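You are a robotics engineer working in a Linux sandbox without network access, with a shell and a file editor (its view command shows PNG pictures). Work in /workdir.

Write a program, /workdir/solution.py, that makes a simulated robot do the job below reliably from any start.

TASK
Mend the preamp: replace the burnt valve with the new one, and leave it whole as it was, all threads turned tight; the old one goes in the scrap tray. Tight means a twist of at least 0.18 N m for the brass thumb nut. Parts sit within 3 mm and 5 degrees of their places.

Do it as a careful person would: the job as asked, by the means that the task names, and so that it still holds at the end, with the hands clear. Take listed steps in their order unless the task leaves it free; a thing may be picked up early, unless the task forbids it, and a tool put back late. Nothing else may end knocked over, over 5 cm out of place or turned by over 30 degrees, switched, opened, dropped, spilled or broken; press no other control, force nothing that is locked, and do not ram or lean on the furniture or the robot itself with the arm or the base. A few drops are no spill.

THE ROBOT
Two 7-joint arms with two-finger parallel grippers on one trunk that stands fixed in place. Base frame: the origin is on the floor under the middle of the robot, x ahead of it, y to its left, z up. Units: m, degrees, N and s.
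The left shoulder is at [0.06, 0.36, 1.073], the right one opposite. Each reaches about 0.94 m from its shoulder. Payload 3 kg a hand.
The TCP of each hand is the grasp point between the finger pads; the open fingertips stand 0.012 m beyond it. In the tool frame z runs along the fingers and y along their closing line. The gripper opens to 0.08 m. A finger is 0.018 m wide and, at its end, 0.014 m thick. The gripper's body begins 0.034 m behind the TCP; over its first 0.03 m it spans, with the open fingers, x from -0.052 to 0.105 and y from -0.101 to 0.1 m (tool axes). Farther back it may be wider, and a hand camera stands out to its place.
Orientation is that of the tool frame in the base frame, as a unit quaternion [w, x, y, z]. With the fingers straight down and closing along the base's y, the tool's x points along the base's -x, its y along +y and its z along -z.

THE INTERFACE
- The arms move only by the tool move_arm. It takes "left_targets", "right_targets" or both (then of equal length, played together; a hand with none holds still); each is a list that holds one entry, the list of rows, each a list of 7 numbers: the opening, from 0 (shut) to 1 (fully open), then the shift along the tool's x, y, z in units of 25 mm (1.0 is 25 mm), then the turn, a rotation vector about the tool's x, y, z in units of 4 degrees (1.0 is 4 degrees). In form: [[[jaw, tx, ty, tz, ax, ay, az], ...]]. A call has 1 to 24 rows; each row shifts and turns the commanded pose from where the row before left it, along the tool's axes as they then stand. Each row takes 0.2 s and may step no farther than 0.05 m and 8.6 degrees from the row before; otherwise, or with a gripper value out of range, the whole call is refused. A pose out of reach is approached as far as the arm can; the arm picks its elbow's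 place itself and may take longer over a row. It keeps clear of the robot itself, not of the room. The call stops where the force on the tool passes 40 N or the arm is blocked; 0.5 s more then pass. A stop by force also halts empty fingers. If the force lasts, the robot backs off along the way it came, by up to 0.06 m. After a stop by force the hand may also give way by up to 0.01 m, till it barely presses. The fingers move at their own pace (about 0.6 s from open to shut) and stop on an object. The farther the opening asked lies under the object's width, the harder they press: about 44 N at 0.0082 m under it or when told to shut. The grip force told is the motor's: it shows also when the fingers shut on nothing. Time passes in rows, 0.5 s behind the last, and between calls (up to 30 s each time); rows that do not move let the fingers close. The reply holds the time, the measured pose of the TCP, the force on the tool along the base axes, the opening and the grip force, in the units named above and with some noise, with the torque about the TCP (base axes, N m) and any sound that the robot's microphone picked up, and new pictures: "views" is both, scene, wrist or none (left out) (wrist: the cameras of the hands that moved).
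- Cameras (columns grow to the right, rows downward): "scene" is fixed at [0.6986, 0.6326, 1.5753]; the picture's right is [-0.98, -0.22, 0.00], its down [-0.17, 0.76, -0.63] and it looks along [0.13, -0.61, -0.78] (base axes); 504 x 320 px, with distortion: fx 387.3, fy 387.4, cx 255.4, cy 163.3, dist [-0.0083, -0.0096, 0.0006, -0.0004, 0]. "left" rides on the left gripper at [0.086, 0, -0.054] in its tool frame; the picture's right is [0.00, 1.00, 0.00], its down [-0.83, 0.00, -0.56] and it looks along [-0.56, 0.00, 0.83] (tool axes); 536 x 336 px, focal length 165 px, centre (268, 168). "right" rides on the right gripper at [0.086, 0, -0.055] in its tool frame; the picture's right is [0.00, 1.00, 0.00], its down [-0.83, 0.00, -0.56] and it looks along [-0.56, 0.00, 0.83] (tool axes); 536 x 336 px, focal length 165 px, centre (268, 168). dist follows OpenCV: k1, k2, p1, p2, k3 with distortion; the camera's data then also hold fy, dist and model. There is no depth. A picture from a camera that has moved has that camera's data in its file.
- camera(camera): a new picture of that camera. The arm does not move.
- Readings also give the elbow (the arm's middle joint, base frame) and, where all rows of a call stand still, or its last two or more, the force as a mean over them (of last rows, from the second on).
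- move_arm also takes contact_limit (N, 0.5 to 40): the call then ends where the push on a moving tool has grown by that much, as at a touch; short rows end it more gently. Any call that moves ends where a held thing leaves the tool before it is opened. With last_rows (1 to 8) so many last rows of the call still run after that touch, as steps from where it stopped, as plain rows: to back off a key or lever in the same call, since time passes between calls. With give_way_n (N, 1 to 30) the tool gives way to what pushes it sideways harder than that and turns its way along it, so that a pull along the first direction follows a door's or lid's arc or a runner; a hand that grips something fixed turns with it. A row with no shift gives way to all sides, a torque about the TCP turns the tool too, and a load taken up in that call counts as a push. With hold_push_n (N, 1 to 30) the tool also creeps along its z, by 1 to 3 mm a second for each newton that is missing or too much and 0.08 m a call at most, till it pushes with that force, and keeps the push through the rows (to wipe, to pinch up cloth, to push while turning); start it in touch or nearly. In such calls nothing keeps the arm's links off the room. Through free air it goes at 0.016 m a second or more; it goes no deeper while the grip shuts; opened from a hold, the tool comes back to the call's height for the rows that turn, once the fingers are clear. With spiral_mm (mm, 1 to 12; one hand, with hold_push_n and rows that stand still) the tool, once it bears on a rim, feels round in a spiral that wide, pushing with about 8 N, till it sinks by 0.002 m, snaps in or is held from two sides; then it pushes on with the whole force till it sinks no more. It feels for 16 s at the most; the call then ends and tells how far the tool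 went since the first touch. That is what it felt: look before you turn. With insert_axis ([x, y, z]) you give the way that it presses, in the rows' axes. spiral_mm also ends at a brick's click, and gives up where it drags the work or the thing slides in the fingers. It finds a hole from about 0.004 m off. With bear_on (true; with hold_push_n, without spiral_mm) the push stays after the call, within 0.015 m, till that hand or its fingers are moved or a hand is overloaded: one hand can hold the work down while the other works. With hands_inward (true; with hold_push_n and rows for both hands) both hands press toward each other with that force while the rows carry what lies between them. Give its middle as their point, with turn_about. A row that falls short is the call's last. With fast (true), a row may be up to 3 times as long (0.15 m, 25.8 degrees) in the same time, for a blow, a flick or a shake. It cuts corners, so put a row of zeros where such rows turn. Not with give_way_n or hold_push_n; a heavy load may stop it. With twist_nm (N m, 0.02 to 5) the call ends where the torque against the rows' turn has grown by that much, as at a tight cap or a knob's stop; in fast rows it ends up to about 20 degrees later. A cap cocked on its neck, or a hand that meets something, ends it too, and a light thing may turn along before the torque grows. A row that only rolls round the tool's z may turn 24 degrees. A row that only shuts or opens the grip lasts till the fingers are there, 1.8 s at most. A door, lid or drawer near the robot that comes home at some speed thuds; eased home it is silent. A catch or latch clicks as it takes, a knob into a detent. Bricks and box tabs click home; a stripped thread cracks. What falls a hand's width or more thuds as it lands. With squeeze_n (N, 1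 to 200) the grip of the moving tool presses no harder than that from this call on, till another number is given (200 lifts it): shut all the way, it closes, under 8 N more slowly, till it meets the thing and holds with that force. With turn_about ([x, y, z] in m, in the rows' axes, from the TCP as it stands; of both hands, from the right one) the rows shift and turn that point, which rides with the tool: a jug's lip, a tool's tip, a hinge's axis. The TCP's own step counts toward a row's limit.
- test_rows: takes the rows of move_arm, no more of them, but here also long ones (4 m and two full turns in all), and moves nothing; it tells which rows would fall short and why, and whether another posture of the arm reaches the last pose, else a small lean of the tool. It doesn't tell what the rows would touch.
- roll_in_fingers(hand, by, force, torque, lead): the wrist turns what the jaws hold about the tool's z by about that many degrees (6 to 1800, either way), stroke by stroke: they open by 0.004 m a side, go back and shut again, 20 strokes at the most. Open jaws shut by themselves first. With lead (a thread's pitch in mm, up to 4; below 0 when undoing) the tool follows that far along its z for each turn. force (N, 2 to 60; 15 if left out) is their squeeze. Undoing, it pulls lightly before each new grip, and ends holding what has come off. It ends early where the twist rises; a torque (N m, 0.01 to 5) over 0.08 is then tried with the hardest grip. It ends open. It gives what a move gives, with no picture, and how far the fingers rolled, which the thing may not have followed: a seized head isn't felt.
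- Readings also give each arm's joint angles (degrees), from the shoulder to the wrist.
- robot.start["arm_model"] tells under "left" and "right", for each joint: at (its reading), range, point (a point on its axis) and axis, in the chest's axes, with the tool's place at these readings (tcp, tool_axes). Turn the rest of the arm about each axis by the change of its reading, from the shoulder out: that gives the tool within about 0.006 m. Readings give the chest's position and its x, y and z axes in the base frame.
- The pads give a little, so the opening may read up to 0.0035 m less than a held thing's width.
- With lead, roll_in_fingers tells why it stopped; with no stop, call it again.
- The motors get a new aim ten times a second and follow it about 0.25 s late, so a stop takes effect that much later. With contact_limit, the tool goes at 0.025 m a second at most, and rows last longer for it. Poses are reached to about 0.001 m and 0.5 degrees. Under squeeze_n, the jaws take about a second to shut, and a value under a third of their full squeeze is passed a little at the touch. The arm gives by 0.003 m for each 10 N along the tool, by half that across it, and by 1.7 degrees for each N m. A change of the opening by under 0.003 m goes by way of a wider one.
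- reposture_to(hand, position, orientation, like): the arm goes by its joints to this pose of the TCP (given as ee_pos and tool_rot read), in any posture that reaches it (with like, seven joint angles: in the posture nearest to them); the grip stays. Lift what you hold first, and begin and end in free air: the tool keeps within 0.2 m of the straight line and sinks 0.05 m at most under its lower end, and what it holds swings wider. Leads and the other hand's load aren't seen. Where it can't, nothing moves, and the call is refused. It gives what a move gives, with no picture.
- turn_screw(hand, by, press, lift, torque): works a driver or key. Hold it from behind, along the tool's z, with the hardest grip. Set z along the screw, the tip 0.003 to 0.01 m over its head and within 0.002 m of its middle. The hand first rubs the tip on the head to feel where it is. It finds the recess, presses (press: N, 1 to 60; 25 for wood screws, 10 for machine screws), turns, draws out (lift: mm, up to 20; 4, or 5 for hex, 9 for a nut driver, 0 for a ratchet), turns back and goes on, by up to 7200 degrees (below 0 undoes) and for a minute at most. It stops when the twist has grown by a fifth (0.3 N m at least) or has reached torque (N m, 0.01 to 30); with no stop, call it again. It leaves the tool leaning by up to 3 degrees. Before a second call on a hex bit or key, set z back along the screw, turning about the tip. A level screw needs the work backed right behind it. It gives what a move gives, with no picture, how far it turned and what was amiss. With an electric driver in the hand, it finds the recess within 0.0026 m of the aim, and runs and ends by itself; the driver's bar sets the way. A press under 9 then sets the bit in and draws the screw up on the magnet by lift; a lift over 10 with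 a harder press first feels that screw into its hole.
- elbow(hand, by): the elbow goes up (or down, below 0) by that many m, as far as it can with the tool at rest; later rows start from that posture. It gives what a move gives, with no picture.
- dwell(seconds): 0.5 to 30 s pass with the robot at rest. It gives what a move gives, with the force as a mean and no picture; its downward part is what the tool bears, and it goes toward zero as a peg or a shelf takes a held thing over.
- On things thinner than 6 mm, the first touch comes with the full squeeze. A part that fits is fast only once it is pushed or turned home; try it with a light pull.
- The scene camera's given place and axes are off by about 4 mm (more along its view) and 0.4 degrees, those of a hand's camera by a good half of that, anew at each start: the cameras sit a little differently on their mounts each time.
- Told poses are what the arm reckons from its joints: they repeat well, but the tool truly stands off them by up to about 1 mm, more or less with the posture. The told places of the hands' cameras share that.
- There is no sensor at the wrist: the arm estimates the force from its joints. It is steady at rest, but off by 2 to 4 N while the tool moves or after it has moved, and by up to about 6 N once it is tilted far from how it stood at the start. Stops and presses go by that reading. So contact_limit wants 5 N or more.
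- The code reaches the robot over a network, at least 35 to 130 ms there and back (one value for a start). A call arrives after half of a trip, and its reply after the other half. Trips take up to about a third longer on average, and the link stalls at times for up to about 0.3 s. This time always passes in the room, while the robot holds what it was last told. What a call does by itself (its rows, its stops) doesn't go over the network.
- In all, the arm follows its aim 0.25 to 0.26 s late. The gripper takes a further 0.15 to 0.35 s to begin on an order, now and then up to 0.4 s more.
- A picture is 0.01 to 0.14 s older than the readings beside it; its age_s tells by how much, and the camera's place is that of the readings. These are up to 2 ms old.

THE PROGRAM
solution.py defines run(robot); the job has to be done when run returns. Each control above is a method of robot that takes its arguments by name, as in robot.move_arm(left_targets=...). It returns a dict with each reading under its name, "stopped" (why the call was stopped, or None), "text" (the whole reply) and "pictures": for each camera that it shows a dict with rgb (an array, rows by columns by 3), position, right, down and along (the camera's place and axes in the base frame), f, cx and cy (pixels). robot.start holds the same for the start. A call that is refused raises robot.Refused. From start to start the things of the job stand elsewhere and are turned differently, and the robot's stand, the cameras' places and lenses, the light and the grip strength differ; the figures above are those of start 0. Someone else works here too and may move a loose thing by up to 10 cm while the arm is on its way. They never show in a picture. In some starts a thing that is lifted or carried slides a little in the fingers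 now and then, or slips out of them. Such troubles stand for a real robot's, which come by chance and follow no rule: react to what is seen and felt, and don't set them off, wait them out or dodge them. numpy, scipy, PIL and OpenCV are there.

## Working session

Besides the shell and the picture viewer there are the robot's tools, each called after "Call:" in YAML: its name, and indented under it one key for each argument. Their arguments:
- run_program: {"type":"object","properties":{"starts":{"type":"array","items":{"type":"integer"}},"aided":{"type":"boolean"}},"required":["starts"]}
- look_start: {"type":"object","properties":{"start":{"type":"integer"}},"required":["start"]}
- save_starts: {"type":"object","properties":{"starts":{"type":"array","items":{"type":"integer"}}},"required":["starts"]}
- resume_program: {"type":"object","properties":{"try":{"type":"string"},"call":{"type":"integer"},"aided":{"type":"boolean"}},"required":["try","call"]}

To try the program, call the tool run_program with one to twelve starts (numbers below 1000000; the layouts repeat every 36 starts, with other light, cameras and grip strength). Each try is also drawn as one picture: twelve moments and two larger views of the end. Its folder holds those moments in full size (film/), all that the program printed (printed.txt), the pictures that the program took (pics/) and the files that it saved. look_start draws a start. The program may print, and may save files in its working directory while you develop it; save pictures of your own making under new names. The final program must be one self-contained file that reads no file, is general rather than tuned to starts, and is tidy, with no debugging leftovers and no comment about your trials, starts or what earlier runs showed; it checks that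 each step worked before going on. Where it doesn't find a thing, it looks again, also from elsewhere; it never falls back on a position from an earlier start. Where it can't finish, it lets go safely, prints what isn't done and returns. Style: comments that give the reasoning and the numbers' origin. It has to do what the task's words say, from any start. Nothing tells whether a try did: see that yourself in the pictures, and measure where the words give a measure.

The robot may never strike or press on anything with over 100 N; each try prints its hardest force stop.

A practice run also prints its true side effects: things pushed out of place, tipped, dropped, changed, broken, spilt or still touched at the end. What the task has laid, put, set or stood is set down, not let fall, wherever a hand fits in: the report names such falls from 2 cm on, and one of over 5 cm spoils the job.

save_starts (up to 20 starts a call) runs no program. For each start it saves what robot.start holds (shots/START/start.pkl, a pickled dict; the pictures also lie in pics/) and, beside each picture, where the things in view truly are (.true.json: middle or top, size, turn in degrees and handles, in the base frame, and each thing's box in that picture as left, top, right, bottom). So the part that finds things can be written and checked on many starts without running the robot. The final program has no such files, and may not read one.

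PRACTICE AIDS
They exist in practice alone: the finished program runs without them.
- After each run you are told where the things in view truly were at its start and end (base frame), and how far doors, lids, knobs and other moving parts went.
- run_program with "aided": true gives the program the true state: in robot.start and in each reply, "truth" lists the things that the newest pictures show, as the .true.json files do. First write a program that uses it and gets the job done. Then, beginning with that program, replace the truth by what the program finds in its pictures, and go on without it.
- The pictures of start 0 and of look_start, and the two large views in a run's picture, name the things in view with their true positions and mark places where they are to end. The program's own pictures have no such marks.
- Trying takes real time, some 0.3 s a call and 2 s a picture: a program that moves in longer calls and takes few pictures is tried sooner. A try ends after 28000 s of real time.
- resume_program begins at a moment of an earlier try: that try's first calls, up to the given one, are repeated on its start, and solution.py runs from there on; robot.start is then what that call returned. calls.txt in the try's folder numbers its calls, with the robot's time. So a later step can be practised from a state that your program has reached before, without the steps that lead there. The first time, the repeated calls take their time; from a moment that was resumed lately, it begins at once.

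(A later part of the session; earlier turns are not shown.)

```bash
cd /workdir; cat src/e_job.py src/f_run.py
```

```text
# ---------------------------------------------------------------- The job ----

class Job:
    def __init__(self, robot):
        self.left, self.right = Arm(robot, 'left', (0.58, 0.42, 1.0)), Arm(robot, 'right', (0.52, -0.4, 1.02))
        self.preamp, self.spare_tray, self.scrap_tray = make_preamp(), make_spare_tray(), make_scrap_tray()
        self.nuts, self.cage, self.can = [make_nut(1), make_nut(-1)], make_cage(), make_can()
        self.burnt, self.new = make_burnt_valve(), make_new_valve()
        self.things = [self.preamp, self.spare_tray, self.scrap_tray,
                       *self.nuts, self.cage, self.can, self.burnt, self.new]

    # ---- Moving among the things ----

    def floor(self, arm, points, yaws, jaw, margin, skip=None):
        """For each pose, the lowest TCP height that keeps hand and load over everything within margin of them."""
        under = arm.underside(jaw)
        turned = np.stack([under @ spin(yaw).T for yaw in yaws]) + np.asarray(points)[:, None]
        floor = np.full(len(turned), TABLE - under[:, 2].min())
        for thing in self.things:
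            if thing.place is None or thing in (skip, arm.held):
                continue
            x, y, _ = np.moveaxis(thing.place.to_local(turned), -1, 0)
            for front, back, right, left, top in thing.blocks:
                near = (x > front - margin) & (x < back + margin) & (y > right - margin) & (y < left + margin)
                floor = np.maximum(floor, np.where(near, thing.place.point[2] + top - under[:, 2], 0).max(1))
        return floor

    def travel(self, arm, point, yaw, jaw=None):
        """Up, across and down, 2 cm clear of all things but no higher: a valve would not survive a long fall.

        It ends over point if the hand would come nearer than that to something there.
        """
        jaw = arm.jaw if jaw is None else jaw
        points, yaws = np.linspace(arm.aim, point, 40), np.linspace(arm.yaw, yaw, 40)
        floor = self.floor(arm, points, yaws, max(jaw, arm.jaw), 0.02) + 0.02
        end = at_height(point, max(point[2], floor[-1]))
        legs = [(at_height(arm.aim, max(floor.max(), arm.aim[2])), arm.yaw, arm.jaw),
                (at_height(end, max(floor.max(), end[2])), yaw, jaw), (end, yaw, jaw)]
        for leg in legs:
            if np.linalg.norm(leg[0] - arm.aim) > 1e-4 or leg[1:] != (arm.yaw, arm.jaw):
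                if arm.move(*leg):
                    raise Setback(f'the {arm.side} hand met something on its way')

    def roomy_pose(self, arm, poses, jaw, skip=None):
        """The first of these (point, yaw) poses with room for the hand; less room will do only if none has more."""
        poses = [pose for pose in poses if arm.reaches(*pose)]
        if poses:
            points, yaws = map(np.array, zip(*poses))
            for margin in (0.025, 0.015, 0.008, 0.003):
                free = self.floor(arm, points, yaws, jaw, margin, skip) < points[:, 2] - 0.001
                if free.any():
                    return poses[free.argmax()]
        raise Setback(f'there is no room for the {arm.side} hand')

    def rest(self, arm):
        self.travel(arm, arm.rest, 0)

    def ground(self, points):
        """The height on which a loose part would stand at each of these points."""
        x, y, _ = self.preamp.place.to_local(points).T
        return np.where((x > -0.041) & (x < 0.108) & (y > -0.145) & (y < 0.105), DECK, TABLE)

    # ---- Finding the things ----

    def find(self, thing, view, centre, reach, sure):
        """A thing's place by a picture, or None. It is tried where it was last seen, then within reach of centre."""
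        def best_of(guesses, least):
            fits = [thing.outline.fit(view, guess) for guess in guesses]
            fits = [fit for fit in fits if fit[0] >= least and not self.is_twin(thing, fit[1], view)]
            return max(fits, key=lambda fit: fit[0])[1] if fits else None

        place = best_of([thing.place] if thing.place else [], thing.outline.sure)
        if place is None:
            grid = table_grid(thing.outline.step)
            grid[:, 2] = self.ground(grid) if isinstance(thing, Part) else DECK if thing is self.preamp else TABLE
            grid = grid[view.sees(grid) & (np.linalg.norm((grid - centre)[:, :2], axis=1) < reach)]
            place = best_of(thing.outline.scan(view, grid) if len(grid) else [], sure)
        if place and thing.place:
            # Of the yaws that look alike, it has most likely kept the one nearest to what it had.
            place.yaw = thing.place.yaw + (wrap(place.yaw - thing.place.yaw, thing.period) if thing.period else 0)
        return place

    def is_twin(self, thing, place, view):
        """Whether what was taken for one nut is the other one, which may stand at another height."""
        tops = [view.project(nut.place.point + 0.016 * UP) for nut in self.nuts if nut is not thing and nut.place]
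        return thing in self.nuts and any(apart(top, view.project(place.point + 0.016 * UP)) < 10 for top in tops)

    def look_for(self, arm, wanted=None):
        """Takes a picture and notes where wanted stands, and any loose thing nearby that has been moved.

        Tells whether wanted was seen.
        """
        view = arm.look()
        reach = 1.2 * (view.origin[2] - TABLE)  # Farther out the view is too flat.
        for thing in self.things:
            if thing is not wanted and thing.spot and not thing.holder and apart(thing.spot.point, arm.aim) < reach:
                # A passing glance is less exact than a close look, so only a plain move counts.
                place = self.find(thing, view, thing.spot.point, 0.11, 0.75)
                if place and apart(place.point, thing.spot.point) > 0.02:
                    thing.stand(place)
        place = wanted and self.find(wanted, view, arm.aim, reach, wanted.outline.sure)
        if place:
            wanted.stand(place)
        return place is not None

    def search(self, arm, thing):
        """Looks for a thing from one lookout after another, the nearest to its last known place first."""
        lookouts = [np.array([x, y, 0.91]) for x in (0.61, 0.73, 0.85) for y in np.arange(-0.35, 0.66, 0.125)]
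        near = thing.place.point if thing.place else arm.aim
        for point in sorted(lookouts, key=lambda point: apart(point, near)):
            if arm.reaches(point, 0):
                self.travel(arm, point, 0)
                if self.look_for(arm, thing):
                    return
        raise Setback(f'the {thing.name} was not found')

    def locate(self, arm, thing, viewpoint):
        """Looks at a thing from close by, again and again until it stands where it was last seen."""
        for _ in range(6):
            before = thing.place
            self.travel(arm, *viewpoint())
            if not self.look_for(arm, thing):
                self.search(arm, thing)
            elif apart(before.point, thing.place.point) < 0.006 and abs(before.yaw - thing.place.yaw) < 5:
                return
        raise Setback(f'the {thing.name} does not keep its place')

    def locate_preamp(self, jaw=None):
        """From over the socket three edges of the deck show, and none of its red sides."""
        preamp = self.preamp
        self.locate(self.left, preamp, lambda: (at_height(preamp.place.point, 0.85), preamp.place.yaw, jaw))

    def survey(self):
        """Finds the preamp and the trays, and calibrates the left hand's camera on the preamp's deck."""
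        arm = self.left
        self.right.lean = 15  # Upright it would not reach the far side of the scrap tray.
        self.right.move(self.right.rest, 0)
        arm.move((0.68, 0.13, 1.0), 0, 0.08)
        view = arm.look()
        for thing in (self.preamp, self.spare_tray, self.scrap_tray):
            thing.stand(self.find(thing, view, arm.aim, 0.5, thing.outline.sure))
        if not self.preamp.place:
            self.search(arm, self.preamp)
        for part in (*self.nuts, self.cage, self.can, self.burnt):
            part.sit(self.preamp, part.home)
        for nut in self.nuts:
            nut.engaged = THREAD
        if not self.spare_tray.place:
            self.search(arm, self.spare_tray)
        self.new.sit(self.spare_tray, IN_RING)
        if not self.scrap_tray.place:
            self.search(arm, self.scrap_tray)
        self.locate_preamp()
        place, views = self.preamp.place, [arm.look()]
        for turn in (60, 0, -90, -150):
            arm.move(at_height(place.point, 0.94), place.yaw + turn)
            views.append(arm.look())
        mount_error, miss = calibrate(views, self.preamp.outline, place)
        if miss > 0.8:
            raise Setback('the views of the preamp do not agree')
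        arm.mount_error = mount_error

    # ---- Picking up and setting down ----

    def grasp_pose(self, arm, part):
        """The cage is gripped across its flanges; a round part any way, with the hand as little turned as can be."""
        place = part.place
        point = place.point + part.grip * UP
        yaws = place.yaw + np.arange(-360, 361, part.period or 10)
        yaws = sorted(yaws[(yaws > -150) & (yaws < HIGHEST_YAW)], key=lambda yaw: abs(yaw - wrap(place.yaw, 60)))
        return self.roomy_pose(arm, [(point, yaw) for yaw in yaws], part.opening, part)

    def locate_part(self, arm, part):
        def viewpoint():
            point, yaw = self.grasp_pose(arm, part)
            return point + 0.07 * UP, yaw, part.opening

        if part.holder is self.preamp:
            self.locate_preamp(part.opening)
        else:
            self.locate(arm, part.holder or part, viewpoint)

    def close_on(self, arm, part, point, yaw, opening):
        self.travel(arm, point, yaw, opening)
        if arm.move(point, step=0.005, contact_limit=8):
            raise Setback(f'the fingers met something on the way to the {part.name}')
        arm.move(jaw=0)
        if abs(arm.gap - part.width) > 0.004:
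            arm.move(jaw=opening)
            part.stand(part.place)  # It is not on its seat, if it had one, and must be sought by its own look.
            raise Setback(f'the fingers missed the {part.name}')

    def pick(self, arm, part):
        self.locate_part(arm, part)
        point, yaw = self.grasp_pose(arm, part)
        self.close_on(arm, part, point, yaw, part.opening)
        arm.held, arm.held_yaw = part, part.place.yaw - yaw
        # Slowly till it is clear of its seat: a quick lift swings by a few mm, which would jam it there.
        if arm.move(point + 0.02 * UP, step=0.003, contact_limit=30):
            arm.move(point, step=0.003)
            arm.held = None
            arm.move(jaw=part.opening)
            raise Setback(f'the {part.name} is stuck')
        part.stand(None)

    def release(self, arm, foot):
        part, arm.held = arm.held, None
        part.stand(Place(at_height(arm.position, foot), arm.yaw + arm.held_yaw))
        arm.move(jaw=part.opening)

    def set_down(self, arm, point, yaw):
        """Feels the last 2 cm of the way down, as the part may have slid in the fingers, and lets go once it stands."""
        part = arm.held
        self.travel(arm, point, yaw)
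        arm.move(point + 0.02 * UP, step=0.02)
        if not arm.touch_down(point[2] - 0.012):
            raise Setback(f'the {part.name} found nothing to stand on')
        self.release(arm, point[2] - part.grip)

    def park(self, arm):
        """Stands the held part on a free patch of the table, after a look that nothing has been moved there."""
        part = arm.held
        spots = [np.array([x, y, TABLE + part.grip]) for x in np.arange(0.62, 0.75, 0.025)
                 for y in np.arange(-0.2, 0.6, 0.025)]
        poses = [(spot, 0) for spot in sorted(spots, key=lambda spot: apart(spot, part.parking))]
        self.travel(arm, self.roomy_pose(arm, poses, part.opening)[0] + 0.04 * UP, 0)
        self.look_for(arm)
        self.set_down(arm, *self.roomy_pose(arm, poses, part.opening))

    def take_off(self, part):
        self.pick(self.left, part)
        self.park(self.left)

    def scrap(self):
        """The scrap tray is out of the left arm's reach, so the right one fetches the valve from the table."""
        arm, part, tray = self.right, self.burnt, self.scrap_tray
        self.rest(self.left)
        self.pick(arm, part)
        self.locate(arm, tray, lambda: (tray.place.point + [-0.04, 0, 0.085], 0))
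        shifts = [(x, y, 0.004 + part.grip) for x in (-0.025, 0, 0.025) for y in (-0.03, -0.015, 0, 0.015, 0.03)]
        poses = [(tray.place.to_base(shift), yaw) for shift in sorted(shifts, key=np.linalg.norm)
                 for yaw in sorted(range(-60, 91, 15), key=abs)]
        self.set_down(arm, *self.roomy_pose(arm, poses, part.opening))
        part.sit(tray, tray.place.to_local(part.place.point))
        self.rest(arm)

    # ---- Fitting ----

    def lower_onto_seat(self, part, yaw, feel_round):
        """Brings the held part down on its seat, feeling for that if it lands on the lip. Tells how high it stands."""
        arm = self.left
        seat = self.preamp.place.to_base(part.home) + part.grip * UP
        self.travel(arm, seat, yaw)
        if not arm.move(seat + (part.lip + 0.008) * UP, step=0.005, contact_limit=8):
            arm.touch_down(seat[2] - 0.008)
        if feel_round or arm.position[2] - seat[2] > 0.55 * part.lip:
            arm.press(part.push, spiral_mm=4.5)
        else:
            arm.press(part.push)
        return arm.position[2] - seat[2]

    def fit(self, part):
        """Valve and can snap as they go home; the cage only comes to stand on the deck."""
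        arm = self.left
        self.pick(arm, part)
        for attempt in range(2):
            self.locate_preamp()
            arm.sounds.clear()
            yaw = self.preamp.place.yaw - arm.held_yaw
            height = self.lower_onto_seat(part, yaw if abs(yaw) < HIGHEST_YAW else wrap(yaw, 180), attempt > 0)
            if abs(height) < 0.5 * part.lip and (part is self.cage or arm.sounds[-1:] == ['snap']):
                self.release(arm, DECK)
                part.sit(self.preamp, part.home)
                return
            arm.move(arm.aim + 0.016 * UP, step=0.003)
        raise Setback(f'the {part.name} does not go home')

    # ---- The nuts ----

    def window(self, nut):
        """The yaws between which the hand can turn a nut without meeting the cage."""
        middle = self.preamp.place.yaw - 90 * np.sign(nut.home[1])
        return middle - 30, min(middle + 30, HIGHEST_YAW)

    def grip_nut(self, nut):
        """Grips a nut on its stud at the lower end of its window, which it gives."""
        self.locate_preamp(0.036)
        low, high = self.window(nut)
        self.close_on(self.left, nut, nut.place.point + nut.grip * UP, low, 0.036)
        return low, high

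    def turn(self, nut, begin, end, degrees):
        """Turns a nut by strokes from one yaw to the other; the hand stands at the latter and ends there, shut."""
        arm = self.left
        yaws = np.linspace(begin, end, int(np.ceil(abs(end - begin) / 21)) + 1)
        stroke = [(0.031, arm.aim, yaw) for yaw in yaws[::-1]] + [(0, arm.aim, yaw) for yaw in (*yaws, end)]
        for _ in range(int(np.ceil(degrees / (2 * abs(end - begin))))):
            if arm.play(stroke * 2) or abs(arm.gap - nut.width) > 0.004:
                raise Setback('the fingers lost the nut')
            nut.engaged = max(nut.engaged - 2 * (end - begin), 0)

    def lifts_off(self, nut):
        """Pulls lightly on the gripped nut. If its thread holds it, the hand comes back."""
        arm, point = self.left, self.left.aim
        arm.held, arm.held_yaw = nut, 0.0
        if not arm.move(point + 0.01 * UP, step=0.001, contact_limit=6):
            nut.stand(None)
            nut.engaged = 0
            return True
        arm.held = None
        nut.sit(self.preamp, nut.home)
        arm.move(point, step=0.002)
        return False

    def unscrew(self, nut):
        arm = self.left
        if not nut.holder:
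            return self.take_off(nut)
        low, high = self.grip_nut(nut)
        arm.move(yaw=high, turn=4)
        self.turn(nut, low, high, nut.engaged)
        for _ in range(12):
            if self.lifts_off(nut):
                return self.park(arm)
            self.turn(nut, low, high, 200)
        raise Setback('a nut does not come off')

    def start_thread(self, nut):
        """Sets the nut on its stud and gives it a first stroke, after which it must hold against a pull."""
        self.pick(self.left, nut)
        for attempt in range(3):
            self.locate_preamp()
            low, high = self.window(nut)
            if self.lower_onto_seat(nut, high, attempt > 0) < 0.5 * nut.lip + 0.002 * attempt:
                self.left.move(yaw=low, turn=6)
                if not self.lifts_off(nut):
                    nut.engaged = high - low
                    return low, high
        raise Setback('a nut does not take its thread')

    def screw_on(self, nut):
        arm = self.left
        low, high = self.grip_nut(nut) if nut.holder and nut.engaged else self.start_thread(nut)
        self.turn(nut, high, low, THREAD - 180 - nut.engaged)

        def stroke(twist):
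            arm.move(jaw=0.031)
            arm.move(yaw=high)
            arm.move(jaw=0)
            return arm.move(yaw=low, turn=4, twist_nm=twist)

        if not any(stroke(0.35) for _ in range(int(720 / (high - low)))):
            raise Setback('a nut does not get tight')
        for _ in range(4):
            stroke(0.55)
        arm.move(jaw=0.036)

    # ---- Setbacks ----

    def follow_fall(self, arm):
        """Finds the part that has slipped out of the fingers. Right over a seat it has most likely dropped back."""
        part, arm.dropped = arm.dropped, None
        home = self.preamp.place.to_base(part.home)
        foot = home if apart(arm.position, home) < 0.012 else at_height(arm.position, self.ground(arm.position))
        part.stand(Place(foot, arm.yaw + arm.held_yaw))
        if part is self.new and apart(foot, self.spare_tray.place.point) < 0.012:
            return part.sit(self.spare_tray, IN_RING)
        self.locate(arm, part, lambda: (part.place.point + (part.grip + 0.08) * UP, 0))
        if part in self.nuts and apart(part.place.point, home) < 0.004:
            part.sit(self.preamp, part.home)

    def recover(self):
        """Empties the hands: a held part is stood on the table, so that the next try grips it anew."""
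        for arm in (self.right, self.left):
            if arm.dropped:
                self.follow_fall(arm)
            elif arm.held:
                self.park(arm)
            elif arm.jaw == 0:
                arm.move(jaw=min(arm.gap + 0.01, 0.08))
        self.rest(self.right)

    def attempt(self, name, step):
        for again in range(5):
            try:
                if again:
                    self.recover()
                step()
                return True
            except Setback as setback:
                print(f'Setback in "{name}": {setback}.')
        return False

    # ---- The whole job ----

    def steps(self):
        """In the order of the preamp's leaflet: each part covers the next."""
        left, right = self.nuts
        return [('find the preamp and the trays', self.survey),
                ('take off the left nut', lambda: self.unscrew(left)),
                ('take off the right nut', lambda: self.unscrew(right)),
                ('take off the cage', lambda: self.take_off(self.cage)),
                ('take off the shield can', lambda: self.take_off(self.can)),
                ('pull the burnt valve', lambda: self.take_off(self.burnt)),
                ('put the burnt valve in the scrap tray', self.scrap),
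                ('fit the new valve', lambda: self.fit(self.new)),
                ('fit the shield can', lambda: self.fit(self.can)),
                ('fit the cage', lambda: self.fit(self.cage)),
                ('screw on the left nut', lambda: self.screw_on(left)),
                ('screw on the right nut', lambda: self.screw_on(right))]

    def clear_hands(self):
        self.recover()
        self.rest(self.left)

    def do(self):
        steps = self.steps()
        while steps and self.attempt(*steps[0]):
            steps.pop(0)
        self.attempt('clear the hands', self.clear_hands)
        print('Not done: ' + '; '.join(name for name, _ in steps) + '.' if steps else 'The preamp is mended.')


def run(robot):
    Job(robot).do()
```

```bash
cd /workdir; cat src/b_view.py src/d_things.py
```

```text
# ---------------------------------------------------------------- Seeing ----

RED, ORANGE, BRASS, GREEN, DARK, ODD = range(6)


class View:
    """A hand camera's picture as colour maps, with its geometry. The fingers begin at last_row."""

    def __init__(self, picture, last_row, mount_error):
        self.picture, self.last_row = picture, last_row
        self.correct(mount_error)
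        rgb = cv2.GaussianBlur(picture['rgb'].astype(np.float32), (0, 0), 0.6)
        grey = self.table_colour(rgb)
        red, green, blue = np.moveaxis(rgb / grey, -1, 0)
        warm, yellow = red - green, green - blue
        around = cv2.medianBlur(np.ascontiguousarray(picture['rgb'], np.uint8), 61)
        # Each map is about 0 on the table and 1 or more on what it is named for; ODD is unlike its surroundings.
        self.maps = np.stack([np.maximum(warm - np.maximum(yellow, 0), 0) / 0.3,
                              np.maximum(np.minimum(warm, 2 * yellow), 0) / 0.5,
                              np.maximum(yellow, 0) / 0.25,
                              np.maximum(-warm, 0) / 0.12,
                              (1 - (red + green + blue) / 3) / 0.5,
                              np.abs((rgb - around) / grey).max(-1) / 0.3])

    def table_colour(self, rgb):
        """The commonest tint on the table's plane. The table is grey, so this takes out exposure and colour cast."""
        points = table_grid(0.005)
        pixels = self.project(points[self.sees(points)]).round().astype(int)
        found = rgb[pixels[:, 1], pixels[:, 0]] + 1
        tints = np.diff(np.log(found))
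        plain = np.ones(len(found), bool)
        for tolerance in (0.2, 0.1, 0.06):
            off = np.abs(tints - np.median(tints[plain], 0)).max(1)
            plain = off <= max(tolerance, off.min())
        return np.median(found[plain], 0)

    def correct(self, mount_error):
        """Shifts (m) and turns (radians) the camera along its own axes from where it is said to be."""
        given = np.array([self.picture[axis] for axis in ('right', 'down', 'along')], float)
        self.origin = np.array(self.picture['position'], float) + mount_error[:3] @ given
        self.axes = Rotation.from_rotvec(mount_error[3:]).as_matrix() @ given

    def project(self, points):
        ahead = (points - self.origin) @ self.axes.T
        centre = np.array([self.picture['cx'], self.picture['cy']]) - 0.5
        return centre + self.picture['f'] * ahead[..., :2] / np.maximum(ahead[..., 2:], 1e-3)

    def sees(self, points):
        pixel, width = self.project(points), self.picture['rgb'].shape[1]
        return (pixel.min(-1) > 2) & (pixel[..., 0] < width - 3) & (pixel[..., 1] < self.last_row)

    def read(self, colours, pixels):
        where = np.broadcast_arrays(colours, pixels[..., 1], pixels[..., 0])
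        return map_coordinates(self.maps, where, order=1, mode='nearest')


def rim(colour, points, rising, wall=0.0):
    """An edge of a thing: points in its own frame, and the way in which a colour map rises across it.

    Seen from the side on which the colour is low, the colour ends lower by wall, at the foot of the face there.
    """
    one = np.ones((len(points), 1))
    return np.hstack([colour * one, points, np.gradient(points, axis=0), np.multiply(rising, one), wall * one])


def line(colour, start, end, rising, wall=0.0, count=10):
    return rim(colour, np.linspace(start, end, count + 2)[1:-1], rising, wall)


def arc(colour, radius, z, rising, wall=0.0, span=(-180, 180), count=24):
    """Part of a level circle. The colour rises 'in', 'out' or 'down'."""
    angles = np.radians(np.linspace(*span, 2 * count + 1)[1::2])
    out = np.stack([np.cos(angles), np.sin(angles), 0 * angles], 1)
    return rim(colour, radius * out + z * UP, {'in': -out, 'out': out, 'down': -UP}[rising], wall)


def rectangle(colour, front, back, right, left, z, walls=(0.0,) * 4, count=12):
    sides = [((front, right, z), (front, left, z), (1, 0, 0)), ((back, right, z), (back, left, z), (-1, 0, 0)),
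             ((front, right, z), (back, right, z), (0, 1, 0)), ((front, left, z), (back, left, z), (0, -1, 0))]
    return np.vstack([line(colour, *side, wall, count) for side, wall in zip(sides, walls)])


class Outline:
    """How a thing is known in a picture: by its rims, of which the share `sure` must show.

    It is sought on a grid of `step` at the given yaws. A round thing has none: its x points away from the camera.
    `slack` widens the tolerances, for a thing that need not be placed closely.
    """

    def __init__(self, rims, step, sure, yaws=None, slack=1):
        self.step, self.sure, self.yaws, self.slack = step, sure, yaws, slack
        colours, self.points, self.along, self.rising, self.walls = np.split(np.vstack(rims), [1, 4, 7, 10], axis=1)
        self.colours = colours.ravel()

    def seen_from(self, eye):
        """The rims' points for a camera at eye (in the thing's frame)."""
        outside = ((eye[..., None, :] - self.points) * self.rising).sum(-1, keepdims=True) < 0
        return self.points - outside * self.walls * UP

    def scan(self, view, grid):
        """A rough search: the four places on the grid where the colours change most as the rims say."""
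        options = [bearing(grid - view.origin)] if self.yaws is None else [np.full(len(grid), y) for y in self.yaws]
        scores = []
        for yaws in options:
            turn = Rotation.from_rotvec(np.radians(yaws)[:, None] * UP).as_matrix()
            points = self.seen_from(np.einsum('gi,gij->gj', view.origin - grid, turn))[:, 1::3]
            high, low = (grid[:, None] + (points + side * self.step * self.rising[1::3]) @ turn.transpose(0, 2, 1)
                         for side in (0.7, -0.7))
            rise = view.read(self.colours[1::3], view.project(high)) - view.read(self.colours[1::3], view.project(low))
            scores.append((np.clip(rise, -0.7, 0.7) * view.sees(low)).mean(1))
        best, score = np.argmax(scores, 0), np.max(scores, 0)
        places = []
        for _ in range(4):
            i = score.argmax()
            places.append(Place(grid[i], options[best[i]][i]))
            score[np.linalg.norm(grid - grid[i], axis=1) < 0.015] = -1
        return places

    def trace(self, view, place, span):
        """Seeks the steepest rise within span pixels of each rim point, across its rim.

        Gives a row for each edge found (the rim's point, the edge's pixel, its normal) and the count of points in view.
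        """
        local = self.seen_from(place.to_local(view.origin))
        pixel, along, across = (view.project(place.to_base(local + shift))
                                for shift in (0, 0.1 * self.along, 0.001 * self.rising))
        normal = (along - pixel)[:, ::-1] * [1, -1]
        normal *= (np.sign((normal * (across - pixel)).sum(1)) / (np.linalg.norm(normal, axis=1) + 1e-9))[:, None]
        offsets = np.arange(-span - 1.5, span + 1.6, 0.25)
        profile = view.read(self.colours[:, None], pixel[:, None] + offsets[:, None] * normal[:, None])
        # An edge is placed by its slope over 1.5 px and judged by its rise over 3 px, the width of the lens's blur.
        slope, rise = profile[:, 9:-3] - profile[:, 3:-9], profile[:, 12:] - profile[:, :-12]
        peak, seen = slope.argmax(1), view.sees(place.to_base(local))
        good = seen & (rise[np.arange(len(peak)), peak] > 0.3) & (peak > 0) & (peak < slope.shape[1] - 1)
        return np.hstack([local, pixel + offsets[6 + peak][:, None] * normal, normal])[good], seen.sum()

    def fit(self, view, guess):
        """Moves a guessed place onto the picture's edges. Gives the share of the rims that then show, and the place."""
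        turns = self.yaws is not None
        place = guess if turns else Place(guess.point, bearing(guess.point - view.origin))
        for span in (5, 3, 2):
            edges, in_view = self.trace(view, place, span * self.slack)
            if len(edges) < 10:
                return 0.0, place
            change = least_squares(lambda c: np.append(misses(view, place.nudged(c * [1, 1, turns]), edges), 0.02 * c),
                                   np.zeros(3), loss='cauchy', f_scale=0.7 * self.slack).x
            place = place.nudged(change)
        hits = (np.abs(misses(view, place, edges)) < 1.2 * self.slack).sum()
        # A thing that is mostly out of the picture must not pass on the little that is left of it.
        return hits / max(in_view, 0.6 * len(self.points)), place


def misses(view, place, edges):
    """Distances in pixels between the rim points of a thing at this place and the edges traced for them."""
    return ((view.project(place.to_base(edges[:, :3])) - edges[:, 3:5]) * edges[:, 5:]).sum(1)


def calibrate(views, outline, place):
    """Finds how the camera truly sits on the hand: only then do its views of one thing from all sides agree.

    Gives the mount's error and the median miss in pixels that is left.
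    """
    usual = np.array([0.002] * 3 + [np.radians(0.25)] * 3)  # The stated error of a hand camera's mount.

    def apply(guess):
        for view in views:
            view.correct(guess[:6] * usual)
        return place.nudged(guess[6:])

    def errors(guess, edges):
        moved = apply(guess)
        return np.concatenate([misses(view, moved, seen) for view, seen in zip(views, edges)] + [0.5 * guess[:6]])

    best = np.zeros(9)
    for span in (6, 3, 2):
        found = apply(best)
        edges = [outline.trace(view, found, span)[0] for view in views]
        result = least_squares(errors, best, args=(edges,), loss='cauchy', f_scale=0.5)
        best = result.x
    return best[:6] * usual, np.median(np.abs(result.fun))


# ---------------------------------------------------------------- The things ----
# Sizes were measured on the things themselves, in the hand camera's pictures and by touch.

class Thing:
    """Something on the table. blocks are the (front, back, right, left, top) boxes that it fills, in its own frame.

    It looks the same again when turned by period; a round thing has none.
    """

    def __init__(self, name, blocks, outline, period=None):
        self.name, self.blocks, self.outline, self.period = name, blocks, outline, period
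        self.spot = self.holder = self.seat = None

    @property
    def place(self):
        return Place(self.holder.place.to_base(self.seat), self.holder.place.yaw) if self.holder else self.spot

    def stand(self, place):
        self.spot, self.holder = place, None

    def sit(self, holder, seat):
        self.holder, self.seat = holder, np.array(seat, float)


class Part(Thing):
    """A thing to be gripped.

    width: between the pads. grip: the TCP's height over its foot. home: its foot in the preamp's frame.
    lip: how much higher it stands if it misses its seat. push: the force that seats it.
    parking: where on the table it is least in the way of the later steps.
    """

    def __init__(self, name, blocks, outline, width, grip, home, lip, push, parking, period=None):
        super().__init__(name, blocks, outline, period)
        self.width, self.grip, self.home, self.lip, self.push = width, grip, np.array(home, float), lip, push
        self.parking = parking
        self.opening = min(width + 0.026, 0.08)
        self.engaged = 0.0  # For a nut: by how many degrees it is screwed on.


def square(half, top, y=0.0):
    return -half, half, y - half, y + half, top


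def make_preamp():
    """Its frame lies on the red deck, in the middle of the valve's socket."""
    blocks = [(-0.058, 0.108, -0.145, 0.105, 0),  # The chassis, with the knobs on its front.
              (0.044, 0.099, -0.136, -0.066, 0.058),  # The transformer.
              (0.064, 0.092, 0.058, 0.086, 0.046),  # The capacitor.
              square(0.018, 0.012), square(0.003, 0.012, STUD), square(0.003, 0.012, -STUD)]
    # The front panel is cream; the other faces are as red as the deck.
    deck = rectangle(RED, -0.0412, 0.108, -0.145, 0.105, 0, (0, 0.05, 0.05, 0.05), 30)
    return Thing('preamp', blocks, Outline([deck], 0.008, 0.55, range(-48, 49, 6)), 360)


def make_spare_tray():
    """A square of green felt with a black ring that holds the new valve."""
    rims = [rectangle(GREEN, -0.042, 0.042, -0.042, 0.042, 0.005), arc(GREEN, 0.021, 0.005, 'out', -0.014)]
    return Thing('spare valve tray', [square(0.05, 0.012), square(0.021, 0.019)],
                 Outline(rims, 0.006, 0.45, range(-45, 45, 10)), 90)


def make_scrap_tray():
    walls = [(-0.05, -0.045, -0.065, 0.065, 0.028), (0.045, 0.05, -0.065, 0.065, 0.028),
             (-0.05, 0.05, -0.065, -0.06, 0.028), (-0.05, 0.05, 0.06, 0.065, 0.028)]
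    rims = [rectangle(ORANGE, -0.049, 0.049, -0.064, 0.064, 0.028, (0.025,) * 4)]
    return Thing('scrap tray', walls, Outline(rims, 0.008, 0.6, range(-90, 90, 10), slack=2), 180)


def make_nut(side):
    """Its home is where its thread begins. The near rim of its head fades into shade and is left out."""
    rims = [arc(BRASS, 0.0128, 0.016, 'in', span=(-130, 130)), arc(DARK, 0.003, 0.016, 'in', count=12)]
    return Part('brass thumb nut', [square(0.013, 0.016)], Outline(rims, 0.003, 0.65), width=0.024, grip=0.018,
                home=(0, side * STUD, 0.009), lip=0.004, push=5, parking=(0.62, 0.3 - side * 0.035))


def make_cage():
    """A black box with a flange on each side."""
    rims = [rectangle(DARK, -0.027, 0.027, -0.027, 0.027, 0.07, (0.068,) * 4, 8)]
    for side in (1, -1):
        rims += [line(DARK, (x, side * 0.04, 0.002), (x, side * 0.082, 0.002), (-np.sign(x), 0, 0), 0.002)
                 for x in (-0.014, 0.014)]
        rims += [line(DARK, (-0.014, side * 0.082, 0.002), (0.014, side * 0.082, 0.002), (0, -side, 0), count=6)]
    return Part('valve cage', [square(0.027, 0.07), (-0.014, 0.014, -0.082, 0.082, 0.003)],
                Outline(rims, 0.005, 0.6, range(-90, 90, 6)), width=0.054, grip=0.044,
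                home=(0, 0, 0), lip=0.013, push=6, parking=(0.62, 0.13), period=180)


def make_can():
    """Its side mirrors the table, so it is known by its bright top and the hole in that."""
    rims = [arc(DARK, 0.0055, 0.0588, 'in'), arc(DARK, 0.015, 0.0588, 'out')]
    return Part('valve shield can', [square(0.017, 0.058)], Outline(rims, 0.003, 0.6), width=0.033, grip=0.029,
                home=(0, 0, 0.002), lip=0.011, push=8, parking=(0.67, 0.44))


def make_valve(name, rims):
    return Part(name, [square(0.011, 0.05)], Outline(rims, 0.003, 0.62), width=0.021, grip=0.029,
                home=(0, 0, 0.002), lip=0.011, push=13, parking=(0.62, -0.06))


def make_burnt_valve():
    """A white dome on a dark body."""
    rims = [arc(DARK, 0.0105, 0.0372, 'down', span=(110, 250), count=16)]
    for side in (1, -1):
        rims += [line(DARK, (0, side * 0.011, 0.012), (0, side * 0.011, 0.028), (0, -side, 0), count=8),
                 line(DARK, (0, side * 0.011, 0.034), (0, side * 0.01, 0.044), (0, side, 0), count=5)]
    return make_valve('burnt valve', rims)


def make_new_valve():
    """Clear glass: little shows but its mirrored dome and its foot."""
    return make_valve('new valve', [arc(ODD, 0.011, 0.041, 'in', span=(-130, 130)),
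                                    arc(ODD, 0.0105, 0.0, 'in', span=(120, 240), count=10)])
```

```bash
cd /workdir; ls dev runs; cat dev/w_log.py dev/w_vis.py; cat dev/x4.py dev/x5.py; cat dev/sum.py; cat dev/lg.sh
```

```text
dev:
cal1.py
cal2.py
cal3.py
cal4.py
cal5.py
crop.py
e1.py
e10.py
e11.py
e12.py
e13.py
e14.py
e15.py
e16.py
e17.py
e18.py
e2.py
e3.py
e4.py
e5.py
e6.py
e7.py
e8.py
e9.py
fake.py
g2.py
g3.py
g4.py
geo.py
kin.py
lg.sh
lib.py
lib2.py
mk.sh
mont.py
pp.sh
r1.py
r2.py
r3.py
r4.py
r5.py
sh1.py
slides.py
sum.py
vis.py
vt.py
w_log.py
w_truth.py
w_vis.py
x1.py
x2.py
x3.py
x4.py
x5.py

runs:
003_start0
004_start0
005_start0
006_start0
007_start0
007_start11
007_start9
008_start0
008_start3
008_start6
008_start9
009_start0
009_start14
010_start0
011_start0
012_start0
013_start0
014_start0
015_start0
016_start0
017_start0
018_start1
018_start2
018_start3
018_start4
018_start5
018_start6
018_start7
018_start8
019_start0
020_start0
020_start12
020_start13
020_start15
020_start16
021_start14
021_start17
021_start18
021_start19
021_start20
021_start22
021_start3
021_start33
022_start3
023_start14
023_start19
023_start20
024_start14
024_start17
024_start18
024_start19
024_start20
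024_start22
024_start3
025_start18
026_start14
026_start33
026_start50
027_start18
027_start50


import pickle
np.set_printoptions(suppress=True, linewidth=200, precision=4)
LOG = open('log.txt', 'w')
def log(*a): print(*a, file=LOG, flush=True)
def brief(truth, names=None):
    return ' '.join(f"{t['name'].split()[-2][:5]}{t['name'].split()[-1][:5]}{t.get('centre', t.get('top'))}y{t.get('yaw')}t{t.get('tilt')}".replace(', ', ',') if ' ' in t['name'] else f"{t['name']}{t['centre']}y{t['yaw']}t{t['tilt']}".replace(', ', ',') for t in truth if 'knob' not in t['name'] and (not names or t['name'] in names))
class Spy:
    def __init__(s, robot): s.r, s.start, s.Refused, s.n, s.t, s.truth = robot, robot.start, robot.Refused, 0, 0, None
    def move_arm(s, **kw):
        r = s.r.move_arm(**kw); s.n += 1; s.t = r['t']; k = 'left_' if 'left_targets' in kw else 'right_'
        w, x, y, z = r[k + 'tool_rot']; R = Rotation.from_quat([x, y, z, w]).as_matrix()
        log(f"  {s.n} t{r['t']:.0f} {k[0]} n{len(kw[k + 'targets'][0])}", {a: b for a, b in kw.items() if 'targets' not in a} or '', np.array(r[k + 'ee_pos']), f"y{wrap(bearing(R[:, 1]) - 90):.1f} g{r[k + 'finger_gap']}/{r[k + 'gripper_force']:.0f} F{r[k + 'force']} Tz{r[k + 'torque'][2]}", (r['stopped'] or '')[:110], r.get('heard') or '')
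        return r
    def camera(s, **kw):
        r = s.r.camera(**kw); s.last = r['pictures']; s.n += 1; s.truth = r.get('truth')
        if s.truth: log(f'  {s.n} TRUE', brief(s.truth))
        return r
    def __getattr__(s, name):
        def call(**kw):
            s.n += 1; r = getattr(s.r, name)(**kw); log(f'  {s.n} {name}', kw, r.get('stopped')); return r
        return call
def true_place(thing, truth):
    found = [t for t in truth or [] if t['name'] == thing.name]
    if not found: return None
    t = min(found, key=lambda t: apart(t.get('centre', t.get('top')), thing.place.point)) if thing.place else found[0]
    c, yaw = np.array(t.get('centre', t.get('top'))), t['yaw'] + 90
    if thing.name == 'preamp': return Place(at_height(c - spin(yaw) @ [0.033, -0.02, 0], DECK), wrap(yaw))
    if thing.period and thing.place: yaw = thing.place.yaw + wrap(yaw - thing.place.yaw, thing.period)
    elif thing.place: yaw = thing.place.yaw
    if t.get('tilt', 0) > 10: log('TILTED', t)
    return Place(at_height(c, TABLE), wrap(yaw))
SHOTS = []
class Logged(Job):
    def __init__(s, robot):
        s.spy = Spy(robot); super().__init__(s.spy)
    def attempt(s, name, step):
        log('==', name, s.spy.n, s.spy.t); return super().attempt(name, step)
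    def recover(s):
        log('== recover'); s.left.look(); super().recover()
    def keep(s, arm, thing, view):
        with open('shots.pkl', 'ab') as f:
            pickle.dump(dict(n=s.spy.n, picture=view.picture, last_row=view.last_row, mount=arm.mount_error, name=thing.name, truth=s.spy.truth, side=arm.side, held=arm.held and arm.held.name, tcp=arm.position, axes=arm.axes, jaw=arm.gap,
                             prior=thing.place and (thing.place.point, thing.place.yaw)), f)
class Seen(Logged):
    def find(s, thing, view, centre, reach, sure):
        import time; t0 = time.process_time()
        place = super().find(thing, view, centre, reach, sure); wanted = sure == thing.outline.sure
        true = true_place(thing, s.spy.truth)
        if wanted or not place or apart(place.point, thing.place.point) > .02:
            if wanted or place: s.keep(s.left if view.picture is s.spy.last.get('left') else s.right, thing, view)
            e = f'err{np.round((place.point - true.point)[:2] * 1000, 1)} dy{wrap(place.yaw - true.yaw, thing.period or 1):.1f}' if place and true else ''
            log(f'  {s.spy.n} SEE' if wanted else f'  {s.spy.n} glance', thing.name, place and (place.point, round(place.yaw, 1), round(thing.outline.fit(view, place)[0], 2)), e, f'cpu{time.process_time() - t0:.1f}')
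        if place and thing.place and apart(place.point, thing.place.point) > .02: print(f'MOVED {thing.name} {thing.place.point} -> {place.point} n{s.spy.n} wanted={wanted} true {true and true.point}')
        return place
    def recover(s):
        d = [(a, a.dropped) for a in (s.left, s.right) if a.dropped]
        for a, part in d:
            s.spy.camera(camera='scene'); print('DROP', part.name, 'n', s.spy.n, 'hand', a.position, brief(s.spy.truth or [], [part.name]))
        log('== recover'); Job.recover(s)
def run(robot):
    job = Seen(robot)
    try: job.do()
    finally: job.spy.camera(camera='scene'); print('t', job.spy.t, 'calls', job.spy.n)


def adopt(job):
    """Sets the job's state from the truth (after a resume)."""
    job.spy.camera(camera='scene'); T = job.spy.truth
    job.right.lean = 15
    job.left.move((0.68, 0.13, 1.0), 0); job.left.look(); T = job.spy.truth + T
    nuts = sorted({tuple(t['centre']) for t in T if 'nut' in t['name']}, key=lambda c: c[1])
    for th in job.things:
        if th in job.nuts: th.stand(Place(at_height(nuts[job.nuts.index(th)], TABLE)))
        elif th.name == 'scrap tray': th.stand(true_place(th, [t for t in T if 'centre' in t]))
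        else: th.stand(true_place(th, T))
    job.new.sit(job.spare_tray, (0, 0, 0.005))


def run(robot):
    job = Aided(robot); arm = job.left
    adopt(job)
    def views(part, p):
        for d, yaw in (((0, 0, .1), 0), ((.04, 0, .14), 0), ((0, 0, .12), 60), ((0, 0, .12), -70), ((0, .08, .22), 0)):
            arm.move(at_height(arm.aim, max(arm.aim[2], .87))); arm.move(at_height(p + d, .87), yaw); arm.move(at_height(p, TABLE) + d)
            job.keep(arm, part, arm.look())
    job.pick(arm, job.new); job.set_down(arm, np.array([.64, .56, TABLE + job.new.grip]), 0)
    views(job.new, job.new.place.point)
    for part, spot in ((job.new, (.64, .56)), (job.can, (.66, .44)), (job.nuts[0], (.64, .27)), (job.nuts[1], (.62, .35)), (job.cage, (.62, .12))):
        job.pick(arm, part)
        job.travel(arm, np.array([spot[0], spot[1], .83]), 0)
        for arm.lean in np.arange(7, 71 if part in job.nuts else 50, 7): arm.move()
        arm.move_to_height(.79 if part is job.nuts[0] else .81 if part is job.nuts[1] else .77)
        arm.held = None; arm.move(jaw=.08); arm.move_to_height(.87)
        for arm.lean in np.arange(arm.lean - 7, -1, -7): arm.move()
        arm.look(); part.stand(Place((*spot, TABLE))); part.stand(true_place(part, job.spy.truth))
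        if part.place: views(part, part.place.point)


def run(robot):
    job = Seen(robot); a = job.left; job.survey(); nut = job.nuts[0]
    def ny():
        job.spy.camera(camera='scene'); t = min([t for t in job.spy.truth if 'nut' in t['name']], key=lambda t: apart(t['centre'], a.position)); return t['yaw']
    def still():
        r = robot.dwell(seconds=0.6); a.read(r); return a.torque
    def hy(): return bearing(a.axes[:, 1]) - 90
    low, high = job.grip_nut(nut)
    print('grip', robot.dwell(seconds=.5)['left_gripper_force'], 'nut', ny(), 'T', still(), still(), still())
    o = []
    for y in np.arange(low + 2, low + 31, 2):
        a.move(yaw=y); t0 = a.torque; o.append(f'{y - low:.0f}:{t0:.2f}/{still():.2f}/{a.gap * 1000:.1f}/{wrap(hy() - y):.2f}')
    print('undo', *o, 'nut', ny())
    a.move(yaw=high); print('nut', ny(), still()); a.move(jaw=.031); print('open', still()); a.move(jaw=0); print('shut', still())
    for k in range(3):
        o = []
        for y in np.arange(high - 4, low - 1, -4):
            a.move(yaw=y); o.append(f'{high - y:.0f}:{still():.2f}/{a.gap * 1000:.1f}/{wrap(hy() - y):.2f}')
        a.move(jaw=.031); print('tighten', *o, 'open', still(), 'nut', ny()); a.move(yaw=high); t = still(); a.move(jaw=0); print('shut', t, still(), a.gap)
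    a.move(jaw=.036); a.move(a.aim + .1 * UP)
import sys,re,glob
for d in sorted(glob.glob(f'/workdir/runs/{sys.argv[1]}*')):
    L=open(d+'/log.txt').read().split('\n'); print(d.split('/')[-1])
    if 's' in sys.argv[2]:
        o=[]
        for l in L:
            m=re.match(r'\s+(\d+) (SEE|glance) (.*?) (None|\(array.*, ([\w.()]+)\)) ?(err\[(.*)\] dy(\S+))? ?cpu(\S+)',l)
            if m: o.append(f"{m[3].split()[-1][:3]}{'!' if m[2]=='glance' else ''}:"+('NONE' if m[4]=='None' else re.sub(r'[^\d.]|np.float64','',m[5].replace('np.float64',''))[1:]+'('+','.join((m[7] or '').split())+')'))
        print('  ',' '.join(o))
    if 't' in sys.argv[2]:
        o=[]
        for l in L:
            if l.startswith('== screw'): o.append('\n  ')
            m=re.search(r"twist_nm': ([\d.]+)}.* y(\S+) g(\S+)/(\d+) .* Tz(\S+) (stopped in row (\d+))?",l)
            if m: o.append(f"{m[1][1:]}:{float(m[2]):.0f}/{float(m[3])*1000:.1f}/{m[5]}{'*' if m[6] else ''}")
        print('  ',m and m[4] or '',' '.join(o))
    if 'f' in sys.argv[2]:
        for i,l in enumerate(L):
            if 'hold_push_n' in l:
                z=lambda x:re.search(r'\[\s*(\S+)\s+(\S+)\s+([\d.]+)\s*\] y',x).groups()
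                a,b=z(L[i-1]),z(l); print(f"   {l.split()[0]} push{re.search(r'push_n.: (\d+)',l)[1]}{' SPIRAL' if 'spiral' in l else ''} z{a[2]}->{b[2]} dxy{1000*(float(b[0])-float(a[0])):.1f},{1000*(float(b[1])-float(a[1])):.1f} {'snap' if 'snap' in l+L[i-1] else ''}",end=' |')
        print()
#!/bin/bash
# lg.sh run from to [names regex for TRUE lines]
awk -v a=$2 -v b=$3 '($1=="=="&&on)||($1+0>=a&&$1+0<=b){print; on=1} $1+0>b{exit}' /workdir/runs/$1/log.txt | python3 -c "
import sys,re
pat=sys.argv[1]
for l in sys.stdin:
    l=l.strip()
    if ' TRUE ' in l:
        w=l.split(); l=' '.join(w[:2]+[x for x in w[2:] if re.search(pat,x)])
    l=re.sub(r'stopped in row (\d+) of (\d+)[^:]*: ',r'STOP\1/\2 ',l); l=l.replace('the force on the tool changed by as much as was asked','touch').split('; the commanded')[0]
    l=l.replace(\"'contact_limit'\",'cl').replace(\"'hold_push_n'\",'hp').replace(\"'spiral_mm'\",'sp').replace(\"'twist_nm'\",'tw').replace(', ',',').replace('  ',' '); l=re.sub(r'(?<![0-9])0\.','.',l); l=re.sub(r'stopped in row (\d+) .(left|right) hand.: ',r'STOP\1 ',l)
    print(l[:190])
" "${4:-.}"
```

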